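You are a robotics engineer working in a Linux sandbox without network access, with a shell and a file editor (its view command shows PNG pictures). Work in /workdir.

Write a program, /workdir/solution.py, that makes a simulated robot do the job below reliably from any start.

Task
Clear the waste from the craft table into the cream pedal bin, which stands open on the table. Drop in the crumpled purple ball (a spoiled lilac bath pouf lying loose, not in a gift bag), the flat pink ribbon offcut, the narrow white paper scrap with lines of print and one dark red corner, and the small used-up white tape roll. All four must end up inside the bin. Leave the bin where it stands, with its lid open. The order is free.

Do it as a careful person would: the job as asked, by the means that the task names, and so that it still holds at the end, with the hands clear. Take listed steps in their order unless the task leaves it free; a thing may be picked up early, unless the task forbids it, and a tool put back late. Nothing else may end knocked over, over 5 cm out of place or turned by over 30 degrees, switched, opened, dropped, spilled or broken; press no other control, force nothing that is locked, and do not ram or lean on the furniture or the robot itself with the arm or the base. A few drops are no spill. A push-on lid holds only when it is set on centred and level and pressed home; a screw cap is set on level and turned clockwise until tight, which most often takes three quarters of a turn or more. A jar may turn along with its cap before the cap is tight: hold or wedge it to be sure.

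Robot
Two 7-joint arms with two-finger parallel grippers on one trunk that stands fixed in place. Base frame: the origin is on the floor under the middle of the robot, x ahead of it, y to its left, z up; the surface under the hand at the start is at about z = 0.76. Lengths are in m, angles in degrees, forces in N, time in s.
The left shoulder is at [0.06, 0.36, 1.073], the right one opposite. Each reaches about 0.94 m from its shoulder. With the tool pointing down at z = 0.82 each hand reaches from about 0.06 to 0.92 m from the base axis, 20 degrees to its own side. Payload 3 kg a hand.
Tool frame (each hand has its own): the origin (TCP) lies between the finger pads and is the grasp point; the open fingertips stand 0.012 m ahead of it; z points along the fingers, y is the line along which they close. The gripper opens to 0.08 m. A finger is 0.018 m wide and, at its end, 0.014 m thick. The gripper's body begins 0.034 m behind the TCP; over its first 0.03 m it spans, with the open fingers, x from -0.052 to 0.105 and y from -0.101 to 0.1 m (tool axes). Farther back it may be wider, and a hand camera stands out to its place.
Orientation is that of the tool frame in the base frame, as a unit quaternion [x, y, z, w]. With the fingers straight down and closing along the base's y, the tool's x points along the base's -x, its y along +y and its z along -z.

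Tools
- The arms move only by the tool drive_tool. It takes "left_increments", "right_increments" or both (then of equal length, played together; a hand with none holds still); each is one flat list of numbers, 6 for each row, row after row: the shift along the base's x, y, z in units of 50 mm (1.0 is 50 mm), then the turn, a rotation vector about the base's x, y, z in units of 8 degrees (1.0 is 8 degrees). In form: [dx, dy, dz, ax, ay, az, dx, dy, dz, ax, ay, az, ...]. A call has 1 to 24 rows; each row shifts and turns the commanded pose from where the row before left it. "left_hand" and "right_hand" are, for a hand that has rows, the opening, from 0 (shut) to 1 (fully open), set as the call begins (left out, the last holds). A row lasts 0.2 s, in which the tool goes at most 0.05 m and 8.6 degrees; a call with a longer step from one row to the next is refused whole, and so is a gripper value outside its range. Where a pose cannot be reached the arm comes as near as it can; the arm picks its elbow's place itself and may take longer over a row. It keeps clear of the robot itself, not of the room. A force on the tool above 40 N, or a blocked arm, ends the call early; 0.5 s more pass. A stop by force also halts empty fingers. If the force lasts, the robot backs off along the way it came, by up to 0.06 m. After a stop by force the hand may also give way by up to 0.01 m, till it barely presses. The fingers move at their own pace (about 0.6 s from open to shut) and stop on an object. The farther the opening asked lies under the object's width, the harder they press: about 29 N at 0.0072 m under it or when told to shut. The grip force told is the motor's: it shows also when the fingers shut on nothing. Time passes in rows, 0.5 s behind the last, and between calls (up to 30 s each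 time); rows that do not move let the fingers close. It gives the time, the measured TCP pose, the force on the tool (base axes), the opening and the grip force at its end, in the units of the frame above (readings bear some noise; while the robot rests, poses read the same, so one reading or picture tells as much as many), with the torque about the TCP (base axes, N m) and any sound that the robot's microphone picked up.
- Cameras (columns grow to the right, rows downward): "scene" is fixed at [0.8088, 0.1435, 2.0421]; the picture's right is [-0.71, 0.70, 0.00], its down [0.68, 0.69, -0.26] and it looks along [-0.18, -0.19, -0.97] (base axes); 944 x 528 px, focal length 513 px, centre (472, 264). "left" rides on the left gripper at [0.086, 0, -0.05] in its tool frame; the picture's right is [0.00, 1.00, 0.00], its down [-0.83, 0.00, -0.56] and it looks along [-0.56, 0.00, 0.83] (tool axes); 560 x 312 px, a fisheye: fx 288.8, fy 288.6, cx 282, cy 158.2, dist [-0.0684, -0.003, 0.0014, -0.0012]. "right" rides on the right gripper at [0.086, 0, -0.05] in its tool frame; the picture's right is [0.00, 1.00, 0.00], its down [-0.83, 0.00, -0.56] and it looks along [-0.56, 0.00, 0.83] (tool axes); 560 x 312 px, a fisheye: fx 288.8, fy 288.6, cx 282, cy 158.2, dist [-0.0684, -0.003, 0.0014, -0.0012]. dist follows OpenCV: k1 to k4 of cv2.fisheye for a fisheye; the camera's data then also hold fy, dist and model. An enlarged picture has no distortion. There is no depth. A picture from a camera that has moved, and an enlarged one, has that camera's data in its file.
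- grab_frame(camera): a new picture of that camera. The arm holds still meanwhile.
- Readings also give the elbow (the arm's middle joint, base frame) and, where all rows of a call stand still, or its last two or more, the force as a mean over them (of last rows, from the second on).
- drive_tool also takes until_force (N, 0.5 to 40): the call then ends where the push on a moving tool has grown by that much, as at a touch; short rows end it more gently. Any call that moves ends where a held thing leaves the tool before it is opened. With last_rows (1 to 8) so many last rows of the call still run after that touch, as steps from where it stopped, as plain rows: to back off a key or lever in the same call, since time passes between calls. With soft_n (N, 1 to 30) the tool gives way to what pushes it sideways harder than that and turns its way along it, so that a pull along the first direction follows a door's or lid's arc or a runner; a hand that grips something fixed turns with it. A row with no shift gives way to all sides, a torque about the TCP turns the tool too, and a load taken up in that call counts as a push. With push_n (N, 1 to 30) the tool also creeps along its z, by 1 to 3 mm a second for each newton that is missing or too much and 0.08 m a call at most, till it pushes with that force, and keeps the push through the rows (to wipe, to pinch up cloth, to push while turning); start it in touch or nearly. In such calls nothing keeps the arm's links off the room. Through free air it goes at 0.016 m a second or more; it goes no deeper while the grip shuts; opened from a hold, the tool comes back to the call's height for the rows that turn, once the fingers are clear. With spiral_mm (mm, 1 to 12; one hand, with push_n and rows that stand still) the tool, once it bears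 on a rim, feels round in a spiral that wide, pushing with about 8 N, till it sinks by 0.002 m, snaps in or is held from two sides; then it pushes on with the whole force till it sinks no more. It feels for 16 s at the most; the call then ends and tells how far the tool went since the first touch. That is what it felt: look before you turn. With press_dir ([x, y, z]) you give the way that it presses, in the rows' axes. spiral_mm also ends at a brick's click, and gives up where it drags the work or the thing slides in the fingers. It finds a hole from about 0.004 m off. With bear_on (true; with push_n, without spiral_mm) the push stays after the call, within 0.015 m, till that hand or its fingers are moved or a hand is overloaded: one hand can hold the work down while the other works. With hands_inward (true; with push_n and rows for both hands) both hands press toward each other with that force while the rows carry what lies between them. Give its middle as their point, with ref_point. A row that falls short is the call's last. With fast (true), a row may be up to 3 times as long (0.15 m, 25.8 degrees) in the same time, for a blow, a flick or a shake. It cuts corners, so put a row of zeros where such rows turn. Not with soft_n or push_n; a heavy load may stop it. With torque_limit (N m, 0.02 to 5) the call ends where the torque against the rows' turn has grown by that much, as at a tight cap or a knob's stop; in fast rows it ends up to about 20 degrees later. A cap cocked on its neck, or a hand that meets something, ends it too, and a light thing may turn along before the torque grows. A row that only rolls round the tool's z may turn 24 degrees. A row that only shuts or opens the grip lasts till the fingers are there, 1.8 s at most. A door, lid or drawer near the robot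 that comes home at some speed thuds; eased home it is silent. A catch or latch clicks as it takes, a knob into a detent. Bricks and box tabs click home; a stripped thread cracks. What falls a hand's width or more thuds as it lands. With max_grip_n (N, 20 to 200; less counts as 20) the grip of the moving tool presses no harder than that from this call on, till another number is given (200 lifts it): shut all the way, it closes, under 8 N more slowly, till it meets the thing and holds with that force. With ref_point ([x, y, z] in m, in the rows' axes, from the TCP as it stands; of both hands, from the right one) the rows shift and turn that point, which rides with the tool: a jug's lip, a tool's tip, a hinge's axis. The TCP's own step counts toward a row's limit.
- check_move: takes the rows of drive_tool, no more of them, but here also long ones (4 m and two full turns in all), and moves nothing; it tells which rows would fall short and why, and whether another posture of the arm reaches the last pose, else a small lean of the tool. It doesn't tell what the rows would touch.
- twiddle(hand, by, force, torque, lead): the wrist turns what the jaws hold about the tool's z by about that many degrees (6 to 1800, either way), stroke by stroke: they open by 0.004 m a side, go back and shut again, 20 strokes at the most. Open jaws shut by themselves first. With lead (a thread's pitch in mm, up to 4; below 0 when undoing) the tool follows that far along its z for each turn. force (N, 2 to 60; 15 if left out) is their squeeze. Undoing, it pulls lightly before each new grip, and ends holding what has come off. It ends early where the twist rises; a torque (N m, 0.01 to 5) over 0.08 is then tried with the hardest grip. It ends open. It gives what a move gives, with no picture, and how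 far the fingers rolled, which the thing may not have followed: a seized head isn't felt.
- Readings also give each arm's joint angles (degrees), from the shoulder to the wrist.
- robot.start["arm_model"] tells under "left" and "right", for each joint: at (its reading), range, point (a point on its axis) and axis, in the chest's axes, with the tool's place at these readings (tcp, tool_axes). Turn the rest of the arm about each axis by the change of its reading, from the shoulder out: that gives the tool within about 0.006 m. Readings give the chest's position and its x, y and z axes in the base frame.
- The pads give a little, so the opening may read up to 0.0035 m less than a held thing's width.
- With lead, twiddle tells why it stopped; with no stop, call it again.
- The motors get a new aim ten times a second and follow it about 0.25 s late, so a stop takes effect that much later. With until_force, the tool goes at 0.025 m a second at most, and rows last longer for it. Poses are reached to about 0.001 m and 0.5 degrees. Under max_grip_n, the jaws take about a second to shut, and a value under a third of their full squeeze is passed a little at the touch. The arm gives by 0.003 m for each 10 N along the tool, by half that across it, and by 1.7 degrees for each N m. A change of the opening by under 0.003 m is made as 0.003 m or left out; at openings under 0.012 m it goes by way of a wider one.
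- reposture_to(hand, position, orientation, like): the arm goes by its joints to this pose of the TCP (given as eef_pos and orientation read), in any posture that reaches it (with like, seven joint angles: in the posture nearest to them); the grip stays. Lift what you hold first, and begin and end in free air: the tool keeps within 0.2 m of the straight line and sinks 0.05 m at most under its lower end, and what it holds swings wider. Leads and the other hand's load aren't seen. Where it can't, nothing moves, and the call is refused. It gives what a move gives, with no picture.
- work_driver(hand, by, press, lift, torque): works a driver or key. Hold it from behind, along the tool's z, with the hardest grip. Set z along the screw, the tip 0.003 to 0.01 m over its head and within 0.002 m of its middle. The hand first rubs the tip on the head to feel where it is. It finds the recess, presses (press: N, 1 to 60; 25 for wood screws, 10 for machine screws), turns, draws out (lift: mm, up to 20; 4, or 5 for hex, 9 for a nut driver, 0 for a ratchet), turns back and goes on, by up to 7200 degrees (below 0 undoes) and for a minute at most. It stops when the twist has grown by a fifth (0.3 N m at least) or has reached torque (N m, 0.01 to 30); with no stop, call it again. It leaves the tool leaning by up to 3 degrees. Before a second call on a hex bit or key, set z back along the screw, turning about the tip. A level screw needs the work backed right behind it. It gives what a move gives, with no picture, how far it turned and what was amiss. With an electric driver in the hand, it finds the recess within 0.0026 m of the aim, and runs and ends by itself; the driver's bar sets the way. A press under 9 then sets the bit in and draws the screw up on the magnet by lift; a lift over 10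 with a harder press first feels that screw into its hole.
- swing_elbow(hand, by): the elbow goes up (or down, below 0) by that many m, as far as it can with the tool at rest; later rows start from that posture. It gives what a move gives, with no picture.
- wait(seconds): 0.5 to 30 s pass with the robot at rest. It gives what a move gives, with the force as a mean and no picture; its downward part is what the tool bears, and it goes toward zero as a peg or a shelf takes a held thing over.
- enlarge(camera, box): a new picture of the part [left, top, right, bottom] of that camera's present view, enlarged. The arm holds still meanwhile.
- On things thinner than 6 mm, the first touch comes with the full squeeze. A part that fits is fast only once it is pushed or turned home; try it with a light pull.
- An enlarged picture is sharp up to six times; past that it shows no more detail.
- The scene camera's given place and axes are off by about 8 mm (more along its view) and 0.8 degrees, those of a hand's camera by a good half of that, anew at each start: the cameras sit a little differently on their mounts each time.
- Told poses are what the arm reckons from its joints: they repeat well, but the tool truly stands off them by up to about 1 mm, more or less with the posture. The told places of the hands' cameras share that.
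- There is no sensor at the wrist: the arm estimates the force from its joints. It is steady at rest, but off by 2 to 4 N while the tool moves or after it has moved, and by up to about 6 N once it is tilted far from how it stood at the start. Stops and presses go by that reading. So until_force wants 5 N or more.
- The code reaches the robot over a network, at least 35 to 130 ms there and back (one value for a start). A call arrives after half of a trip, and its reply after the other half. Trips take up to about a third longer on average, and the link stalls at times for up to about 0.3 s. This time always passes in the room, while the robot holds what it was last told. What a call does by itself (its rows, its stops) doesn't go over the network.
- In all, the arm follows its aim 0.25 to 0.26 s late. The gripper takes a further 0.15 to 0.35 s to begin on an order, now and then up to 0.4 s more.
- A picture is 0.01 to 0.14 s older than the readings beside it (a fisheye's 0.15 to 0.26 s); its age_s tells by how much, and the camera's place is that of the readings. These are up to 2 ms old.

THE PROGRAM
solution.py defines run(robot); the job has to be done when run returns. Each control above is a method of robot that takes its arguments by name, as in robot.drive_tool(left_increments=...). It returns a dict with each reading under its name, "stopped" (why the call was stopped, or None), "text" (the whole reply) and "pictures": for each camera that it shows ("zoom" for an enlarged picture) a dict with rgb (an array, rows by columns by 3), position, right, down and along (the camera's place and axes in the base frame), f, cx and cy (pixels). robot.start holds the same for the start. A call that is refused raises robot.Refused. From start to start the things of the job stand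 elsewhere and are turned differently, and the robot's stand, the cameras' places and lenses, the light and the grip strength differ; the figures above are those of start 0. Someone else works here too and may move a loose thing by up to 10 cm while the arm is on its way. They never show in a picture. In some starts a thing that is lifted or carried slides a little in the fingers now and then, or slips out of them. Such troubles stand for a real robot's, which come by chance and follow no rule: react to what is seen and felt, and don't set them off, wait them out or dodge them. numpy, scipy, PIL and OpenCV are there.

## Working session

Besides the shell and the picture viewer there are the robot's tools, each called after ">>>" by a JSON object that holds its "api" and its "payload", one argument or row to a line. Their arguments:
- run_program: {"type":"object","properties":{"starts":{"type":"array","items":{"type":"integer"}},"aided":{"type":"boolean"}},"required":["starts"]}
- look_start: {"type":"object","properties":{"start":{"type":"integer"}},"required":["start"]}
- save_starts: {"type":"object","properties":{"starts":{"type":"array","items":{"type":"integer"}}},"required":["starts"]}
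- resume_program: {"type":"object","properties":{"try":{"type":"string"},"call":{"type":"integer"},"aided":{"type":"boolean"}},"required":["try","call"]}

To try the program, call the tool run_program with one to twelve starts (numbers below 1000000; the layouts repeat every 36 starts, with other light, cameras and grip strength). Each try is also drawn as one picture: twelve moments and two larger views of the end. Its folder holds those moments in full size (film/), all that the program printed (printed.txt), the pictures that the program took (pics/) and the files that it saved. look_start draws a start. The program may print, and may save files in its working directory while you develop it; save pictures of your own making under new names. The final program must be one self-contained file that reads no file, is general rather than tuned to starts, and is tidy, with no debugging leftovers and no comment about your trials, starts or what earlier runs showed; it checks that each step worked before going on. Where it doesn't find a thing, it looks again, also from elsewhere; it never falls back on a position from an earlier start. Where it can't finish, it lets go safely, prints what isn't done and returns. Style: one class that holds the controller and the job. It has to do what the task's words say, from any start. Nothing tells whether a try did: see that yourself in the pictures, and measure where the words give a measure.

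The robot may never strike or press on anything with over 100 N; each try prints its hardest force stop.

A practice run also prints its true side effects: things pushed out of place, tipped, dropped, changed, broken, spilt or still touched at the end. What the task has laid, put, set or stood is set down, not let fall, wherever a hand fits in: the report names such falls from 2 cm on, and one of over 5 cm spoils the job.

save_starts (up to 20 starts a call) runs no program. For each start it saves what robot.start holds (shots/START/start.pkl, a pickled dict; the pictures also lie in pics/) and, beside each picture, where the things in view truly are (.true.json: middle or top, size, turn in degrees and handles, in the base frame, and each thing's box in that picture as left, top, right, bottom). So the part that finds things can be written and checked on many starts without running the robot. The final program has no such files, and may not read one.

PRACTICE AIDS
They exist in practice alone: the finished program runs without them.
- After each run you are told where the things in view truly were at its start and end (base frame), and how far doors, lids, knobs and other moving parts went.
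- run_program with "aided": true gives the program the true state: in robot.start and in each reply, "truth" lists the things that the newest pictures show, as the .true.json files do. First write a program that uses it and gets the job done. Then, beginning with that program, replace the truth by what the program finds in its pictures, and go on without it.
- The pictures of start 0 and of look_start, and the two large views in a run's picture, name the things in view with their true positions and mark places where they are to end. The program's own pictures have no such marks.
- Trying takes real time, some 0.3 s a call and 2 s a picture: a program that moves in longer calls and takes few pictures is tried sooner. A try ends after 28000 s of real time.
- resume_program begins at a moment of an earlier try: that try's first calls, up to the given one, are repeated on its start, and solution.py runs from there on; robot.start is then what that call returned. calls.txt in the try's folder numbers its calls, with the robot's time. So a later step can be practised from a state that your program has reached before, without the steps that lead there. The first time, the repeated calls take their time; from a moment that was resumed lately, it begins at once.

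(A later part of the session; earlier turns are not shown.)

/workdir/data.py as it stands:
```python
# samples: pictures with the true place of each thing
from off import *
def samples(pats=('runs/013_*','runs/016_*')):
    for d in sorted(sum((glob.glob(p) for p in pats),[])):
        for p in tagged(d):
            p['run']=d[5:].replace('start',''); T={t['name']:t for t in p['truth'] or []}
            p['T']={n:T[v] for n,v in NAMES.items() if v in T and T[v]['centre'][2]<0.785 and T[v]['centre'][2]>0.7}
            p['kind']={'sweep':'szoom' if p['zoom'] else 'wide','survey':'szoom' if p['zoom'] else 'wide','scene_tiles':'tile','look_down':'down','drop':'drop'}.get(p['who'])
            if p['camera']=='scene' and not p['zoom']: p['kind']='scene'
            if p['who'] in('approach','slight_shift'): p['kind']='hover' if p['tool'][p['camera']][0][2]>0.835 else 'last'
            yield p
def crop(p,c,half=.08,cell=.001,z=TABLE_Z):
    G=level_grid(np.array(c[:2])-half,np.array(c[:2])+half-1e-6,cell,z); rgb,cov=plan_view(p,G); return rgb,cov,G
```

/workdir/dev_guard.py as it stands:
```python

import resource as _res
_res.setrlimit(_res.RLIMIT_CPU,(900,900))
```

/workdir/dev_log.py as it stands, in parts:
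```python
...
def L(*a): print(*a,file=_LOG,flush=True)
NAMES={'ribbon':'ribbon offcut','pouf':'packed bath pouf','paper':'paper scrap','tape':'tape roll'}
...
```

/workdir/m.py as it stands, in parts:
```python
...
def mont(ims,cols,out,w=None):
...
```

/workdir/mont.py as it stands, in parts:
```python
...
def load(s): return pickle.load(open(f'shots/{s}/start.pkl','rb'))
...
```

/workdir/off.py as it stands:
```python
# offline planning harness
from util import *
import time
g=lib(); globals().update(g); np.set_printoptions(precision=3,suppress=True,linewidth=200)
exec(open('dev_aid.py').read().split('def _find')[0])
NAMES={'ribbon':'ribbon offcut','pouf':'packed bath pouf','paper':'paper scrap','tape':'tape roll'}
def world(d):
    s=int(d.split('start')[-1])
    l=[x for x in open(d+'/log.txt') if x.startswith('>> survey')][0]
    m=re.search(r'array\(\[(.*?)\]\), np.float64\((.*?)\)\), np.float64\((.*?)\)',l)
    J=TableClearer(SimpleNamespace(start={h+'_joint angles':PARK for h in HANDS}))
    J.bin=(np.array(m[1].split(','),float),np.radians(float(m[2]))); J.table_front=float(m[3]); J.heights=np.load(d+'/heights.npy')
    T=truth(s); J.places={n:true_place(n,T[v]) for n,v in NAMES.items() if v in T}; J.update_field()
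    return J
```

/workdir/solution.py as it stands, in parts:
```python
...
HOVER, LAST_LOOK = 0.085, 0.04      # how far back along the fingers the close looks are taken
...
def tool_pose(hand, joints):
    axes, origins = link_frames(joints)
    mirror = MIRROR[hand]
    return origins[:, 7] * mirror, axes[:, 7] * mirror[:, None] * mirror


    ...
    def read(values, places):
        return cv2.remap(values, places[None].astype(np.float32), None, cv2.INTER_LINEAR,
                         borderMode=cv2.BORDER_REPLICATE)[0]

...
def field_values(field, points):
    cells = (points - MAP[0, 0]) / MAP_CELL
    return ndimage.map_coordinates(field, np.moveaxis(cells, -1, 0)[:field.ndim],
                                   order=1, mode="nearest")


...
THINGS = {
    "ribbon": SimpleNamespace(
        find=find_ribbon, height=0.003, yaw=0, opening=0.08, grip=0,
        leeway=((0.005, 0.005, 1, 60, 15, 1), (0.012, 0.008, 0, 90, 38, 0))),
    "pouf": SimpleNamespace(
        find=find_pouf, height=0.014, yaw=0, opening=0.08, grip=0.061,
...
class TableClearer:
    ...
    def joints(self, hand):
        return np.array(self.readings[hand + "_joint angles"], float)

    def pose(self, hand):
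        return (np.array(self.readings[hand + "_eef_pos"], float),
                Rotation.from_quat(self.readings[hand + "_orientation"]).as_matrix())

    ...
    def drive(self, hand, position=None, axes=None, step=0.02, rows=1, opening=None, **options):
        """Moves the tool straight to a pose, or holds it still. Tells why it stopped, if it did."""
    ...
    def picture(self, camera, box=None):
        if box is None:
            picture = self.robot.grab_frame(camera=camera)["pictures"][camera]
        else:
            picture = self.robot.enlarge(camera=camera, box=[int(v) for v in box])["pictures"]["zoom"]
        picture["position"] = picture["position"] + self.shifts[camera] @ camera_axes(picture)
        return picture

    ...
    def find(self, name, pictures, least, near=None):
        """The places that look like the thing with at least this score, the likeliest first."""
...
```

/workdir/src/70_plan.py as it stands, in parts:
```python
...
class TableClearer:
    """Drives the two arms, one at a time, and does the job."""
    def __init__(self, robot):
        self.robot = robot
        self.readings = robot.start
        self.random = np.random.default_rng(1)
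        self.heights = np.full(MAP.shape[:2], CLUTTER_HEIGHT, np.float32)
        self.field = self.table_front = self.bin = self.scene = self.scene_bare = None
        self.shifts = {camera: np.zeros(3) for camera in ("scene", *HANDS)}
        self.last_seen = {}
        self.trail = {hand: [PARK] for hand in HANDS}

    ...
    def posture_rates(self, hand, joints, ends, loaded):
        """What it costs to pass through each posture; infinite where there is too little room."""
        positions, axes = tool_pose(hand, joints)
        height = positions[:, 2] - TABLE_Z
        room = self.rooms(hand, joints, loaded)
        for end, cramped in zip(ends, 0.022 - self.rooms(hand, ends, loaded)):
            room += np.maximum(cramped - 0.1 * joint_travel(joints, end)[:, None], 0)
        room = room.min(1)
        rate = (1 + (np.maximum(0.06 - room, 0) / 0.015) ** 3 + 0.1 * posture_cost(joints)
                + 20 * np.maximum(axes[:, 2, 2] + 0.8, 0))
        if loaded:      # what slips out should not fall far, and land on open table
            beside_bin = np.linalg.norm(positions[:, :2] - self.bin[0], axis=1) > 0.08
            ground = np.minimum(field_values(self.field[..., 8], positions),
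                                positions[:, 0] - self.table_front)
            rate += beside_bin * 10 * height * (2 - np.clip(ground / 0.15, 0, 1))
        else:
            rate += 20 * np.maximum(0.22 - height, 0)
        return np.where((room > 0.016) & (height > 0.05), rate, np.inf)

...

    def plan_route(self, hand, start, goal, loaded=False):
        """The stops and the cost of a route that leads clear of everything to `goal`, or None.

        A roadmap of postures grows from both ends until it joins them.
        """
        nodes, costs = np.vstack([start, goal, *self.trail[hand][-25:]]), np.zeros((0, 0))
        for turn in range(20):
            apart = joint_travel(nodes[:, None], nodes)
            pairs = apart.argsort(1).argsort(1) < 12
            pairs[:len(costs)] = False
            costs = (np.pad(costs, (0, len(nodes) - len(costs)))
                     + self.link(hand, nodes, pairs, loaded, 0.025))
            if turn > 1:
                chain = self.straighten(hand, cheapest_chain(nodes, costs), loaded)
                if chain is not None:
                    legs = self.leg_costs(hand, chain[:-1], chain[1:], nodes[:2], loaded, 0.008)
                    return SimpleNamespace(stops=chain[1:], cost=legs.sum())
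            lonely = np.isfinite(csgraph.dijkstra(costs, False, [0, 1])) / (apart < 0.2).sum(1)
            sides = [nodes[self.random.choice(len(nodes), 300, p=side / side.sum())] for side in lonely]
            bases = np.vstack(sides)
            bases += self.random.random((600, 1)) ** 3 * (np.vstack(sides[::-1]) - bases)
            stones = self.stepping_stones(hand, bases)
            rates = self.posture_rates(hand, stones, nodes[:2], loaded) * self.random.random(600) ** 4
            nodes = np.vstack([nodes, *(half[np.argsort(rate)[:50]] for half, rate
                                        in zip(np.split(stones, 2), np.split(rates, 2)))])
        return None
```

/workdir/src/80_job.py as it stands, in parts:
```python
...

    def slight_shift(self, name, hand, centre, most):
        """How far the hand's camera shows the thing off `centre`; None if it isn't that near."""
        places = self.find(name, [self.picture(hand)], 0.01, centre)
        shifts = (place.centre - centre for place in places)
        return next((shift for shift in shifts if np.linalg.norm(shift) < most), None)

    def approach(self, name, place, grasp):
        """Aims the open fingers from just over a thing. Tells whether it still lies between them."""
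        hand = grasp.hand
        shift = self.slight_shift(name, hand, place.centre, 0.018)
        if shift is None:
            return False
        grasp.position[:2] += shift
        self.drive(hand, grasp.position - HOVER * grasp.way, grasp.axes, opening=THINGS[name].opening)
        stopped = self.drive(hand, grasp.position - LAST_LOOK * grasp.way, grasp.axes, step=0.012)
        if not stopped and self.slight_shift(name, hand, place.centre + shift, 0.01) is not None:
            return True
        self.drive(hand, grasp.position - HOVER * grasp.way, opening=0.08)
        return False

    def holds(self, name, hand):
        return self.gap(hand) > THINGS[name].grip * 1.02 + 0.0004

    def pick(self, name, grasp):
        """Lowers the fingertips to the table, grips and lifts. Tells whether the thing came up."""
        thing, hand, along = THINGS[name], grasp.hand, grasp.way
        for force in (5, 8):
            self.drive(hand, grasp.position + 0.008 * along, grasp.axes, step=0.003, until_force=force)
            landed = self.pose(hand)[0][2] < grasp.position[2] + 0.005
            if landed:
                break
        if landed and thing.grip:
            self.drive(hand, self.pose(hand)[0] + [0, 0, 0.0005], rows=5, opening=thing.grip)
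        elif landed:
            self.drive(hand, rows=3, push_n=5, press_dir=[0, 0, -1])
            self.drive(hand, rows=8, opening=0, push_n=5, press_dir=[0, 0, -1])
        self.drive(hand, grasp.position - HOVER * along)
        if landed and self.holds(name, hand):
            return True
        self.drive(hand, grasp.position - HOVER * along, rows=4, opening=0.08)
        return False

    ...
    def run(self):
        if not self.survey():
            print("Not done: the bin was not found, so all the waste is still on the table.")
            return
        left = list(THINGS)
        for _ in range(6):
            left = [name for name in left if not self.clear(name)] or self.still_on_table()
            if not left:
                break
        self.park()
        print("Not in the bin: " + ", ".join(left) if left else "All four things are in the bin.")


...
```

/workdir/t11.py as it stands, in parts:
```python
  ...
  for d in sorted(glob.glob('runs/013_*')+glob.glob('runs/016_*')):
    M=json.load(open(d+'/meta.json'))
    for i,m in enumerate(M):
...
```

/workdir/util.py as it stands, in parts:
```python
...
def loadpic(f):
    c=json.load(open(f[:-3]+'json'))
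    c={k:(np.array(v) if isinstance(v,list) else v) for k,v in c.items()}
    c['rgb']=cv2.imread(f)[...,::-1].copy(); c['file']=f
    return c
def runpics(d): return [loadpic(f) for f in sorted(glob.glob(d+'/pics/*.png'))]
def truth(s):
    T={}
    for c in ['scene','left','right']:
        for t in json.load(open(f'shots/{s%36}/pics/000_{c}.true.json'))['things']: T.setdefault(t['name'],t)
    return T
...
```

```bash
cd /workdir && python - <<'E'
s=open('src/80_job.py').read()
a=s.index('    def slight_shift'); b=s.index('    def holds')
s=s[:a]+'''    def slight_shift(self, name, hand, centre, most):
        """How far the hand's camera shows the thing off `centre`; None if it isn't that near.

        A thing that was missed there before, and that a look from above has since found in the
        same place, is only hard to see from close by.
        """
        for place in self.find(name, [self.picture(hand)], 0.02, centre):
            if np.linalg.norm(place.centre - centre) < most:
                return place.centre - centre
        if any(np.linalg.norm(spot - centre) < 0.012 for spot in self.missed):
            return np.zeros(2)
        self.missed.append(centre)
        return None

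    def approach(self, name, place, grasp):
        """Aims the open fingers from just over a thing. Tells whether it still lies between them."""
        hand = grasp.hand
        shift = self.slight_shift(name, hand, place.centre, 0.018)
        if shift is None:
            return False
        grasp.position[:2] += shift
        self.drive(hand, grasp.position - HOVER * grasp.way, grasp.axes, opening=THINGS[name].opening)
        stopped = self.drive(hand, grasp.position - LAST_LOOK * grasp.way, grasp.axes, step=0.012)
        if not stopped and self.slight_shift(name, hand, place.centre + shift, 0.01) is not None:
            return True
        self.drive(hand, grasp.position - HOVER * grasp.way, opening=0.08)
        return False

'''+s[b:]
s=s.replace('''        for force in (5, 8):
            self.drive(hand, grasp.position + 0.008 * along, grasp.axes, step=0.003, until_force=force)
''','''        self.drive(hand, grasp.position - 0.006 * along, grasp.axes, step=0.004, until_force=6)
        for force in (5, 8):
            self.drive(hand, grasp.position + 0.008 * along, grasp.axes, step=0.0015, until_force=force)
''')
s=s.replace('for _ in range(6):','for _ in range(9):')
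open('src/80_job.py','w').write(s)
s=open('src/70_plan.py').read()
s=s.replace("        self.last_seen = {}\n","        self.last_seen, self.missed = {}, []\n")
a=s.index('        if loaded:      # what slips'); b=s.index("        else:\n            rate += 20 * np.maximum(0.22")
s=s[:a]+'''        if loaded:      # what slips out should not fall far, and land flat on open table
            beside_bin = np.linalg.norm(positions[:, :2] - self.bin[0], axis=1) > 0.08
            clutter = 1 - np.clip(field_values(self.field[..., 8], positions) / 0.15, 0, 1)
            edge = 1 - np.clip((positions[:, 0] - self.table_front) / 0.35, 0, 1)
            rate += beside_bin * 10 * height * (1 + clutter + 3 * edge + 30 * (1 + axes[:, 2, 2]))
'''+s[b:]
open('src/70_plan.py','w').write(s)
open('dev_inject.py','w').write('''
# ======================= development only: lets go on the way, to test the recovery
_rng=np.random.default_rng(int(_time.time()*1000)%2**31); _S=dict(name=None,z=9,n={})
_drop0,_rep0=TableClearer.drop,TableClearer.reposture
def _drop(self,name,grasp):
    n=_S['n'][name]=_S['n'].get(name,0)+1
    _S.update(name=name,z=_rng.uniform(.87,1.12) if n<=INJECT.get(name,0) else 9)
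    try: return _drop0(self,name,grasp)
    finally: _S['z']=9
def _rep(self,hand,joints):
    z0,z1=self.pose(hand)[0][2],tool_pose(hand,joints)[0][0,2]
    if z1<_S['z']: return _rep0(self,hand,joints)
    q=self.joints(hand); _rep0(self,hand,q+(joints-q)*np.clip((_S['z']-z0)/max(z1-z0,1e-3),.05,1)); _S['z']=9
    p,A=self.pose(hand); self.drive(hand,rows=12,opening=.08); self.robot.truth.pop(NAMES[_S['name']],None); self.robot.grab_frame(camera='scene')
    t=self.robot.truth.get(NAMES[_S['name']])
    L('>> INJECT',_S['name'],p,'tilt %.0f'%np.degrees(np.arccos(-A[2,2])),'front %.2f'%self.table_front,'bin',self.bin[0],'landed',t and (t['centre'],'tilt',t.get('tilt'),'off',np.array(t['centre'][:2])-p[:2]))
    self.readings['stopped']='injected'; return False
TableClearer.drop,TableClearer.reposture=_drop,_rep
''')
E
(cat src/*.py dev_log.py; echo "INJECT=dict(ribbon=1,paper=1,pouf=2,tape=2)"; cat dev_inject.py) > solution.py
```

```text
(no output)
```

>>> {"api": "run_program", "payload": {
  "starts": [12,13,15,16,19,20],
  "aided": true
}}

```text
start 12: the program ran to its end; ended at 1162 s after 852 calls; force stops 0; side effects: none; picture: runs/018_start12/film.png
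truly, at the start (base frame, m): packed bath pouf middle [0.602, -0.371, 0.772], turned 0.0 degrees; pedal bin middle [0.581, 0.056, 0.932], turned -28.0 degrees; paper scrap middle [0.783, -0.402, 0.761], its own corners [[0.829, -0.366, 0.76], [0.724, -0.4, 0.76], [0.736, -0.438, 0.76], [0.841, -0.404, 0.76]], 100% lying open; ribbon offcut middle [0.79, -0.267, 0.762]; tape roll middle [0.716, 0.368, 0.769], turned -170.0 degrees; pedal bin lid middle [0.651, 0.186, 1.234], turned to 94.0 degrees (shut 0.0, open 94.0); empty gift bag back handle middle [0.565, -0.598, 1.007], turned -88.0 degrees; empty gift bag front handle middle [0.565, -0.631, 1.001], turned -90.0 degrees
truly, at the end (base frame, m): packed bath pouf middle [0.789, -0.171, 0.771], turned 84.0 degrees; pedal bin middle [0.581, 0.056, 0.932], turned -28.0 degrees; paper scrap middle [0.853, -0.305, 0.77], its own corners [[0.885, -0.265, 0.76], [0.865, -0.341, 0.797], [0.825, -0.333, 0.797], [0.846, -0.254, 0.76]], 87% lying open; tape roll middle [0.578, 0.065, 0.793], turned 114.0 degrees
truly, parts that move: pedal bin lid turns from 0 (shut) to 94 (open) degrees: 94 at the start, 94 to 94 on the way, 94 at the end; turntable plate turns from 0 (shut) to 360 (open) degrees: 0 at the start, 0 to 0 on the way, 0 at the end; pedal turns from 0 (shut) to 6 (open) degrees: -0 at the start, -0 to -0 on the way, -0 at the end; spray button slides from 0 (shut) to 4 (open) mm: -0 at the start, -0 to -0 on the way, -0 at the end; printer lid turns from 0 (shut) to 105 (open) degrees: -0 at the start, -0 to -0 on the way, -0 at the end; power slider slides from 0 (shut) to 12 (open) mm: 0 at the start, 0 to 0 on the way, 0 at the end; price dial turns from -40 (shut) to 40 (open) degrees: -40 at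 the start, -40 to -40 on the way, -40 at the end; print key slides from 0 (shut) to 4 (open) mm: -0 at the start, -0 to -0 on the way, -0 at the end
Not in the bin: pouf, paper

start 13: the program ran to its end; ended at 1326 s after 945 calls; force stops 0; side effects: none; picture: runs/018_start13/film.png
truly, at the start (base frame, m): packed bath pouf middle [0.552, -0.221, 0.772], turned 0.0 degrees; pedal bin middle [0.534, 0.094, 0.933], turned 7.0 degrees; paper scrap middle [0.733, -0.252, 0.761], its own corners [[0.779, -0.216, 0.76], [0.674, -0.25, 0.76], [0.686, -0.288, 0.76], [0.791, -0.254, 0.76]], 100% lying open; ribbon offcut middle [0.74, -0.117, 0.762]; tape roll middle [0.67, 0.48, 0.769], turned -62.0 degrees; pedal bin lid middle [0.516, 0.241, 1.234], turned to 94.0 degrees (shut 0.0, open 94.0); empty gift bag back handle middle [0.515, -0.448, 1.007], turned -88.0 degrees; empty gift bag front handle middle [0.515, -0.481, 1.001], turned -90.0 degrees
truly, at the end (base frame, m): packed bath pouf middle [0.553, -0.061, 0.812], turned -67.0 degrees; pedal bin middle [0.534, 0.094, 0.933], turned 7.0 degrees; paper scrap middle [0.757, -0.215, 0.778], its own corners [[0.771, -0.182, 0.76], [0.718, -0.213, 0.76], [0.737, -0.249, 0.76], [0.8, -0.207, 0.77]], 75% lying open; tape roll middle [0.53, 0.091, 0.794], turned 32.0 degrees
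truly, parts that move: pedal bin lid turns from 0 (shut) to 94 (open) degrees: 94 at the start, 94 to 94 on the way, 94 at the end; spray button slides from 0 (shut) to 4 (open) mm: -0 at the start, -0 to -0 on the way, -0 at the end; pedal turns from 0 (shut) to 6 (open) degrees: -0 at the start, -0 to 1 on the way, 1 at the end; turntable plate turns from 0 (shut) to 360 (open) degrees: 0 at the start, 0 to 0 on the way, 0 at the end; printer lid turns from 0 (shut) to 105 (open) degrees: -0 at the start, -0 to -0 on the way, -0 at the end; price dial turns from -40 (shut) to 40 (open) degrees: -40 at the start, -40 to -40 on the way, -40 at the end; power slider slides from 0 (shut) to 12 (open) mm: 0 at the start, 0 to 0 on the way, 0 at the end
Not in the bin: pouf, paper

start 15: the program ran to its end; ended at 749 s after 479 calls; force stops 0; side effects: none; picture: runs/018_start15/film.png
truly, at the start (base frame, m): packed bath pouf middle [0.452, -0.221, 0.772], turned 0.0 degrees; pedal bin middle [0.392, 0.094, 0.932], turned -161.0 degrees; paper scrap middle [0.633, -0.252, 0.761], its own corners [[0.679, -0.216, 0.76], [0.574, -0.25, 0.76], [0.586, -0.288, 0.76], [0.691, -0.254, 0.76]], 100% lying open; ribbon offcut middle [0.64, -0.117, 0.762]; tape roll middle [0.599, 0.321, 0.769], turned -176.0 degrees; pedal bin lid middle [0.441, -0.046, 1.234], turned to 94.0 degrees (shut 0.0, open 94.0); empty gift bag back handle middle [0.415, -0.448, 1.007], turned -88.0 degrees
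truly, at the end (base frame, m): packed bath pouf middle [0.727, -0.222, 0.771], turned -136.0 degrees; pedal bin middle [0.392, 0.094, 0.932], turned -161.0 degrees; paper scrap middle [0.313, 0.127, 0.801], its own corners [[0.326, 0.153, 0.827], [0.337, 0.106, 0.795], [0.301, 0.103, 0.8], [0.287, 0.145, 0.827]], 47% lying open; tape roll middle [0.383, 0.096, 0.794], turned 38.0 degrees
truly, parts that move: pedal bin lid turns from 0 (shut) to 94 (open) degrees: 94 at the start, 94 to 94 on the way, 94 at the end; spray button slides from 0 (shut) to 4 (open) mm: -0 at the start, -0 to -0 on the way, -0 at the end; turntable plate turns from 0 (shut) to 360 (open) degrees: 0 at the start, -1 to 0 on the way, -0.9 at the end; pedal turns from 0 (shut) to 6 (open) degrees: -0 at the start, -0 to -0 on the way, -0 at the end
Not in the bin: pouf

start 16: the program ran to its end; ended at 1491 s after 1206 calls; force stops 0; side effects: none; picture: runs/018_start16/film.png
truly, at the start (base frame, m): packed bath pouf middle [0.602, -0.271, 0.772], turned 0.0 degrees; pedal bin middle [0.55, 0.109, 0.932], turned -171.0 degrees; paper scrap middle [0.783, -0.302, 0.761], its own corners [[0.829, -0.266, 0.76], [0.724, -0.3, 0.76], [0.736, -0.338, 0.76], [0.841, -0.304, 0.76]], 100% lying open; ribbon offcut middle [0.79, -0.167, 0.762]; tape roll middle [0.762, 0.362, 0.769], turned -100.0 degrees; pedal bin lid middle [0.574, -0.037, 1.234], turned to 94.0 degrees (shut 0.0, open 94.0); empty gift bag back handle middle [0.565, -0.498, 1.007], turned -88.0 degrees; empty gift bag front handle middle [0.565, -0.531, 1.001], turned -90.0 degrees
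truly, at the end (base frame, m): packed bath pouf middle [0.849, -0.101, 0.771], turned 33.0 degrees; pedal bin middle [0.55, 0.109, 0.932], turned -171.0 degrees; paper scrap middle [0.749, -0.207, 0.767], its own corners [[0.79, -0.189, 0.76], [0.719, -0.171, 0.77], [0.699, -0.204, 0.761], [0.795, -0.229, 0.761]], 95% lying open; ribbon offcut middle [0.554, 0.036, 0.79]; tape roll middle [0.711, 0.445, 0.782], turned 74.0 degrees
truly, parts that move: pedal bin lid turns from 0 (shut) to 94 (open) degrees: 94 at the start, 94 to 94 on the way, 94 at the end; spray button slides from 0 (shut) to 4 (open) mm: -0 at the start, -0 to -0 on the way, -0 at the end; turntable plate turns from 0 (shut) to 360 (open) degrees: 0 at the start, 0 to 0 on the way, 0 at the end; pedal turns from 0 (shut) to 6 (open) degrees: -0 at the start, -0 to -0 on the way, -0 at the end; printer lid turns from 0 (shut) to 105 (open) degrees: -0 at the start, -0 to -0 on the way, -0 at the end; price dial turns from -40 (shut) to 40 (open) degrees: -40 at the start, -40 to -40 on the way, -40 at the end; print key slides from 0 (shut) to 4 (open) mm: -0 at the start, -0 to -0 on the way, -0 at the end; power slider slides from 0 (shut) to 12 (open) mm: 0 at the start, 0 to 0 on the way, 0 at the end
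Not in the bin: pouf, paper, tape

start 19: the program ran to its end; ended at 617 s after 388 calls; force stops 0; side effects: none; picture: runs/018_start19/film.png
truly, at the start (base frame, m): packed bath pouf middle [0.602, -0.271, 0.772], turned 0.0 degrees; pedal bin middle [0.503, 0.028, 0.932], turned 11.0 degrees; paper scrap middle [0.783, -0.302, 0.761], its own corners [[0.829, -0.266, 0.76], [0.724, -0.3, 0.76], [0.736, -0.338, 0.76], [0.841, -0.304, 0.76]], 100% lying open; ribbon offcut middle [0.79, -0.167, 0.762]; tape roll middle [0.794, 0.341, 0.769], turned 34.0 degrees; pedal bin lid middle [0.474, 0.173, 1.234], turned to 94.0 degrees (shut 0.0, open 94.0); empty gift bag back handle middle [0.565, -0.498, 1.007], turned -88.0 degrees; empty gift bag front handle middle [0.565, -0.531, 1.001], turned -90.0 degrees
truly, at the end (base frame, m): packed bath pouf middle [0.535, 0.089, 0.795], turned 48.0 degrees; pedal bin middle [0.503, 0.028, 0.932], turned 11.0 degrees; paper scrap middle [0.918, -0.107, 0.765], its own corners [[0.913, -0.065, 0.76], [0.883, -0.132, 0.765], [0.917, -0.152, 0.763], [0.951, -0.079, 0.764]], 84% lying open; tape roll middle [0.498, 0.022, 0.793], turned 124.0 degrees
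truly, parts that move: pedal bin lid turns from 0 (shut) to 94 (open) degrees: 94 at the start, 94 to 94 on the way, 94 at the end; spray button slides from 0 (shut) to 4 (open) mm: -0 at the start, -0 to -0 on the way, -0 at the end; turntable plate turns from 0 (shut) to 360 (open) degrees: 0 at the start, 0 to 0 on the way, 0 at the end; pedal turns from 0 (shut) to 6 (open) degrees: -0 at the start, -0 to -0 on the way, -0 at the end
Not in the bin: paper

start 20: the program ran to its end; ended at 1450 s after 1037 calls; force stops 0; side effects: none; picture: runs/018_start20/film.png
truly, at the start (base frame, m): packed bath pouf middle [0.552, -0.321, 0.772], turned 0.0 degrees; pedal bin middle [0.462, 0.036, 0.932], turned -31.0 degrees; paper scrap middle [0.733, -0.352, 0.761], its own corners [[0.779, -0.316, 0.76], [0.674, -0.35, 0.76], [0.686, -0.388, 0.76], [0.791, -0.354, 0.76]], 100% lying open; ribbon offcut middle [0.74, -0.217, 0.762]; tape roll middle [0.638, 0.379, 0.769], turned -113.0 degrees; pedal bin lid middle [0.538, 0.163, 1.234], turned to 94.0 degrees (shut 0.0, open 94.0)
truly, at the end (base frame, m): packed bath pouf middle [0.447, 0.061, 0.795], turned 172.0 degrees; pedal bin middle [0.462, 0.036, 0.932], turned -31.0 degrees; paper scrap middle [0.521, 0.005, 0.8], its own corners [[0.558, -0.01, 0.804], [0.494, -0.026, 0.811], [0.478, 0.011, 0.81], [0.555, 0.029, 0.796]], 80% lying open; tape roll middle [0.49, -0.005, 0.794], turned -106.0 degrees
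truly, parts that move: pedal bin lid turns from 0 (shut) to 94 (open) degrees: 94 at the start, 94 to 94 on the way, 94 at the end; turntable plate turns from 0 (shut) to 360 (open) degrees: 0 at the start, 0 to 0 on the way, 0 at the end; pedal turns from 0 (shut) to 6 (open) degrees: -0 at the start, -0 to -0 on the way, -0 at the end; spray button slides from 0 (shut) to 4 (open) mm: -0 at the start, -0 to -0 on the way, -0 at the end
Not in the bin: paper
```

```bash
cd /workdir; for d in runs/018_*; do echo == $d; grep 'INJECT\|left the tool' $d/log.txt | sed 's/array//g; s/>> INJECT//' | cut -c1-190; grep ">> \(clear\|approach\|pick\|drop\|look_down\)\|plan_route False" $d/log.txt | sed "s/>> //; s/array(\[[^]]*\]), //; s/[(),']//g; s/False/-/; s/True/+/; s/look_down/ld/; s/approach/ap/;s/plan_route/R/" | awk '{printf "%s%s%s ",substr($1,1,2),substr($2,1,2),$3}' | cut -c1-900; echo; done
```

```text
== runs/018_start12
 ribbon [ 0.768 -0.162  1.092] tilt 7 front 0.39 bin [0.578 0.056] landed ([0.712, -0.17, 0.765], 'tilt', None, 'off', ([-0.056, -0.008]))
 pouf [ 0.698 -0.267  1.091] tilt 4 front 0.39 bin [0.578 0.056] landed ([0.787, -0.267, 0.771], 'tilt', 86, 'off', ([0.089, 0.   ]))
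 paper [ 0.774 -0.274  0.956] tilt 19 front 0.39 bin [0.578 0.056] landed ([0.853, -0.305, 0.77], 'tilt', None, 'off', ([ 0.079, -0.031]))
 tape [0.734 0.465 1.035] tilt 3 front 0.39 bin [0.578 0.056] landed None
 pouf [ 0.78  -0.182  0.995] tilt 0 front 0.39 bin [0.578 0.056] landed None
 tape [0.745 0.464 0.945] tilt 2 front 0.39 bin [0.578 0.056] landed ([0.749, 0.467, 0.769], 'tilt', 180, 'off', ([0.004, 0.004]))
ldri+ apri+ piri+ drri- clri- ldpo+ appo+ pipo+ drpo- clpo- ldpa+ appa+ pipa+ drpa- clpa- ldta+ apta+ pita+ drta- clta- ldri+ apri+ piri+ drri+ clri+ ldpo+ appo+ pipo+ drpo- clpo- ldpa- ldpa+ clpa- ldta+ apta+ pita+ drta- clta- ldpo+ clpo- ldpa- ldpa- ldpa- ldpa- ldpa- clpa- ldta+ apta+ pita+ drta+ clta+ ldpo+ clpo- ldpa- ldpa- ldpa- clpa- ldpo+ clpo- ldpa- ldpa- ldpa- clpa- ldpo+ clpo- ldpa- ldpa- ldpa- clpa- ldpo+ clpo- ldpa- ldpa- ldpa- clpa- ldpo+ clpo- ldpa- ldpa- clpa- ldpo+ clpo- ldpa- ldpa- ldpa- ldpa- clpa- 

== runs/018_start13
 ribbon [ 0.745 -0.129  0.901] tilt 6 front 0.35 bin [0.533 0.096] landed ([0.759, -0.132, 0.765], 'tilt', None, 'off', ([ 0.014, -0.003]))
104 drive r t149.4 [ 0.551 -0.219  0.844] q [ 15  17   1 135  -2  28 -68] dq  F [-0.9 -0.2  0.9] gap 0.0595 room 0.077  stopped in row 5 (right hand): the held thing left the tool; the comma
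 paper [ 0.739 -0.182  0.992] tilt 10 front 0.35 bin [0.533 0.096] landed ([0.75, -0.192, 0.78], 'tilt', None, 'off', ([ 0.011, -0.01 ]))
 tape [0.699 0.517 1.033] tilt 3 front 0.35 bin [0.533 0.096] landed ([0.608, 0.515, 0.769], 'tilt', 180, 'off', ([-0.091, -0.002]))
 pouf [ 0.628 -0.168  0.99 ] tilt 4 front 0.35 bin [0.533 0.096] landed ([0.553, -0.061, 0.812], 'tilt', 89, 'off', ([-0.075,  0.107]))
 tape [0.624 0.518 0.877] tilt 1 front 0.35 bin [0.533 0.096] landed ([0.634, 0.518, 0.769], 'tilt', 180, 'off', ([ 0.01, -0.  ]))
ldri+ apri+ piri+ drri- clri- ldpo+ appo+ pipo- clpo- ldpa+ appa+ pipa+ drpa- clpa- ldta+ apta+ pita+ drta- clta- ldri+ apri+ piri+ drri+ clri+ ldpo+ appo+ pipo+ drpo- clpo- ldpa- ldpa- ldpa- clpa- ldta+ apta+ pita+ drta- clta- ldpo- ldpo+ clpo- ldpa- ldpa- clpa- ldta+ apta+ pita+ drta+ clta+ ldpo+ clpo- ldpa- ldpa- ldpa- clpa- ldpo+ clpo- ldpa- ldpa- ldpa- clpa- ldpo+ clpo- ldpa- ldpa- ldpa- clpa- ldpo+ clpo- ldpa- ldpa- ldpa- ldpa- ldpa- clpa- ldpo+ clpo- ldpa- ldpa- ldpa- clpa- ldpo+ clpo- ldpa- ldpa- ldpa- clpa- 

== runs/018_start15
 ribbon [ 0.694 -0.131  0.942] tilt 5 front 0.25 bin [0.39  0.092] landed ([0.694, -0.102, 0.768], 'tilt', None, 'off', ([-0.   ,  0.029]))
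 pouf [ 0.687 -0.147  1.007] tilt 12 front 0.25 bin [0.39  0.092] landed ([0.689, -0.14, 0.772], 'tilt', 93, 'off', ([0.002, 0.007]))
 paper [ 0.608 -0.243  0.889] tilt 14 front 0.25 bin [0.39  0.092] landed ([0.62, -0.248, 0.77], 'tilt', None, 'off', ([ 0.012, -0.005]))
 tape [0.612 0.278 1.111] tilt 4 front 0.25 bin [0.39  0.092] landed ([0.615, 0.281, 0.769], 'tilt', 0, 'off', ([0.003, 0.003]))
 pouf [ 0.728 -0.163  1.049] tilt 10 front 0.25 bin [0.39  0.092] landed ([0.727, -0.222, 0.771], 'tilt', 85, 'off', ([-0.001, -0.059]))
 tape [0.6   0.273 1.112] tilt 6 front 0.25 bin [0.39  0.092] landed ([0.502, 0.31, 0.769], 'tilt', 0, 'off', ([-0.098,  0.037]))
ldri+ R- apri+ piri+ drri- clri- ldpo+ R- appo+ pipo+ drpo- clpo- ldpa+ appa+ pipa+ drpa- clpa- ldta+ apta+ pita+ drta- clta- ldri- ldri- clri- ldpo+ appo+ pipo+ drpo- clpo- ldpa+ R- appa- clpa- ldta+ apta+ pita+ drta- clta- ldri+ apri+ piri+ drri+ clri+ ldpo+ clpo- ldpa+ R- appa+ pipa+ drpa+ clpa+ ldta+ apta+ pita+ drta+ clta+ ldpo+ clpo- ldpo+ clpo- ldpo+ clpo- ldpo+ clpo- ldpo+ clpo- ldpo+ clpo- 

== runs/018_start16
 ribbon [ 0.78  -0.222  1.074] tilt 1 front 0.40 bin [0.546 0.106] landed ([0.769, -0.193, 0.764], 'tilt', None, 'off', ([-0.011,  0.029]))
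 pouf [ 0.782 -0.203  0.952] tilt 3 front 0.40 bin [0.546 0.106] landed ([0.849, -0.101, 0.771], 'tilt', 86, 'off', ([0.067, 0.102]))
 paper [ 0.742 -0.225  1.078] tilt 12 front 0.40 bin [0.546 0.106] landed ([0.729, -0.215, 0.78], 'tilt', None, 'off', ([-0.013,  0.01 ]))
 tape [0.75  0.314 1.112] tilt 5 front 0.40 bin [0.546 0.106] landed ([0.758, 0.306, 0.769], 'tilt', 0, 'off', ([ 0.008, -0.008]))
 tape [0.741 0.435 0.917] tilt 10 front 0.40 bin [0.546 0.106] landed ([0.711, 0.445, 0.782], 'tilt', 90, 'off', ([-0.03,  0.01]))
ldri+ apri+ piri+ drri- clri- ldpo+ appo+ pipo+ drpo- clpo- ldpa+ appa+ pipa+ drpa- clpa- ldta+ apta+ pita+ drta- clta- ldri+ apri+ piri+ drri+ clri+ ldpo- ldpo+ clpo- ldpa- ldpa- ldpa- ldpa- clpa- ldta+ apta+ pita+ drta- clta- ldpo+ clpo- ldpa- ldpa- clpa- ldta- ldta- clta- ldpo+ clpo- ldpa- ldpa- ldpa- clpa- ldta- ldta- clta- ldpo+ clpo- ldpa- ldpa- ldpa- clpa- clta- ldpo+ clpo- ldpa- ldpa- ldpa- clpa- ldta- clta- ldpo+ clpo- ldpa- ldpa- clpa- ldta- ldta- ldta- clta- ldpo+ clpo- ldpa- ldpa- ldpa- clpa- clta- ldpo+ clpo- ldpa- ldpa- ldpa- ldpa- clpa- ldta- clta- 

== runs/018_start19
 ribbon [ 0.772 -0.148  1.057] tilt 2 front 0.39 bin [0.5   0.027] landed ([0.81, -0.17, 0.765], 'tilt', None, 'off', ([ 0.038, -0.022]))
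 pouf [ 0.637 -0.257  0.932] tilt 1 front 0.39 bin [0.5   0.027] landed ([0.72, -0.288, 0.771], 'tilt', 86, 'off', ([ 0.083, -0.031]))
 tape [0.805 0.418 0.942] tilt 2 front 0.39 bin [0.5   0.027] landed ([0.82, 0.399, 0.769], 'tilt', 0, 'off', ([ 0.015, -0.019]))
 pouf [ 0.704 -0.213  0.995] tilt 3 front 0.39 bin [0.5   0.027] landed ([0.674, -0.191, 0.772], 'tilt', 93, 'off', ([-0.029,  0.022]))
 paper [ 0.722 -0.134  1.084] tilt 9 front 0.39 bin [0.5   0.027] landed ([0.889, -0.103, 0.765], 'tilt', None, 'off', ([0.167, 0.031]))
 tape [0.816 0.432 0.944] tilt 3 front 0.39 bin [0.5   0.027] landed ([0.807, 0.57, 0.769], 'tilt', 0, 'off', ([-0.009,  0.138]))
ldri+ apri+ piri+ drri- clri- ldpo+ appo+ pipo+ drpo- clpo- ldpa+ appa- clpa- ldta+ apta+ pita+ drta- clta- ldri+ apri+ piri+ drri+ clri+ ldpo+ appo+ pipo+ drpo- clpo- ldpa+ appa+ pipa+ drpa- clpa- ldta+ apta+ pita+ drta- clta- ldpo+ appo+ pipo+ drpo+ clpo+ ldpa+ appa+ pipa- clpa- ldta+ apta+ pita+ drta+ clta+ ldpa+ clpa- ldpa+ clpa- ldpa+ clpa- ldpa+ clpa- ldpa+ clpa- ldpa+ clpa- 

== runs/018_start20
 ribbon [ 0.738 -0.205  0.892] tilt 1 front 0.35 bin [0.461 0.035] landed ([0.726, -0.185, 0.766], 'tilt', None, 'off', ([-0.012,  0.02 ]))
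 pouf [ 0.563 -0.331  0.879] tilt 1 front 0.35 bin [0.461 0.035] landed ([0.486, -0.364, 0.771], 'tilt', 86, 'off', ([-0.077, -0.033]))
 paper [ 0.718 -0.243  1.026] tilt 6 front 0.35 bin [0.461 0.035] landed ([0.745, -0.221, 0.771], 'tilt', None, 'off', ([0.027, 0.022]))
 pouf [ 0.603 -0.267  1.022] tilt 2 front 0.35 bin [0.461 0.035] landed ([0.673, -0.255, 0.771], 'tilt', 86, 'off', ([0.07 , 0.012]))
 tape [0.714 0.471 1.049] tilt 6 front 0.35 bin [0.461 0.035] landed ([0.729, 0.589, 0.769], 'tilt', 0, 'off', ([0.015, 0.118]))
 tape [0.703 0.473 0.957] tilt 8 front 0.35 bin [0.461 0.035] landed ([0.663, 0.459, 0.769], 'tilt', 180, 'off', ([-0.039, -0.014]))
ldri+ apri+ piri+ drri- clri- ldpo+ appo+ pipo+ drpo- clpo- ldpa+ appa+ pipa+ drpa- clpa- ldta+ apta- clta- ldri+ apri+ piri+ drri+ clri+ ldpo+ appo+ pipo+ drpo- clpo- ldpa- ldpa- ldpa- ldpa- ldpa- clpa- ldta+ apta+ pita+ drta- clta- ldpo+ appo+ pipo+ drpo+ clpo+ ldpa- ldpa- ldpa- ldpa- ldpa- clpa- ldta- ldta+ apta+ pita+ drta- clta- ldpa- ldpa- ldpa- clpa- ldta+ apta+ pita+ drta+ clta+ ldpa- ldpa- ldpa- ldpa- clpa- ldpa- ldpa- ldpa- clpa- ldpa- ldpa- ldpa- ldpa- clpa- ldpa- ldpa- ldpa- ldpa- clpa- ldpa- ldpa- ldpa- clpa- 
```

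```bash
cd /workdir && cat > t27.py <<'E'
from data import *
import dev_guard
ims=[]
cases=[('12','paper'),('13','paper'),('15','paper'),('16','paper'),('19','paper'),('20','paper'),('16','tape'),('15','ribbon'),('12','ribbon'),('13','pouf'),('15','pouf'),('12','pouf')]
keep=[]
for s,name in cases:
    d='runs/018_start'+s; M=json.load(open(d+'/meta.json')); F=sorted(glob.glob(d+'/pics/*.png'),key=lambda f:int(f.split('/')[-1].split('_')[0]))[3:]
    ks=[k for k,m in enumerate(M) if m['who']=='look_down' and m['name']==name]
    k=ks[1 if name in('paper','ribbon') else 2 if name=='tape' else 3]; p=loadpic(F[k]); p.update(M[k]); t=[t for t in p['truth'] if t['name']==NAMES[name]][0]
    rgb,cov,G=crop(p,t['centre'],.12,.0008); im=rgb[...,::-1].copy(); cv2.putText(im,s+name,(4,14),0,.5,(0,255,0),1); ims.append(im); keep.append((s,name,p,t))
pickle.dump(keep,open('v/lost.pkl','wb')); mont(ims,6,'v/a.png')
E
timeout 300 python t27.py
```

```text
Traceback (most recent call last):
  File "/workdir/t27.py", line 9, in <module>
    k=ks[1 if name in('paper','ribbon') else 2 if name=='tape' else 3]; p=loadpic(F[k]); p.update(M[k]); t=[t for t in p['truth'] if t['name']==NAMES[name]][0]
                                                                                                           ~~~~~~~~~~~~~~~~~~~~~~~~~~~~~~~~~~~~~~~~~~~~~~~~~^^^
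IndexError: list index out of range
```

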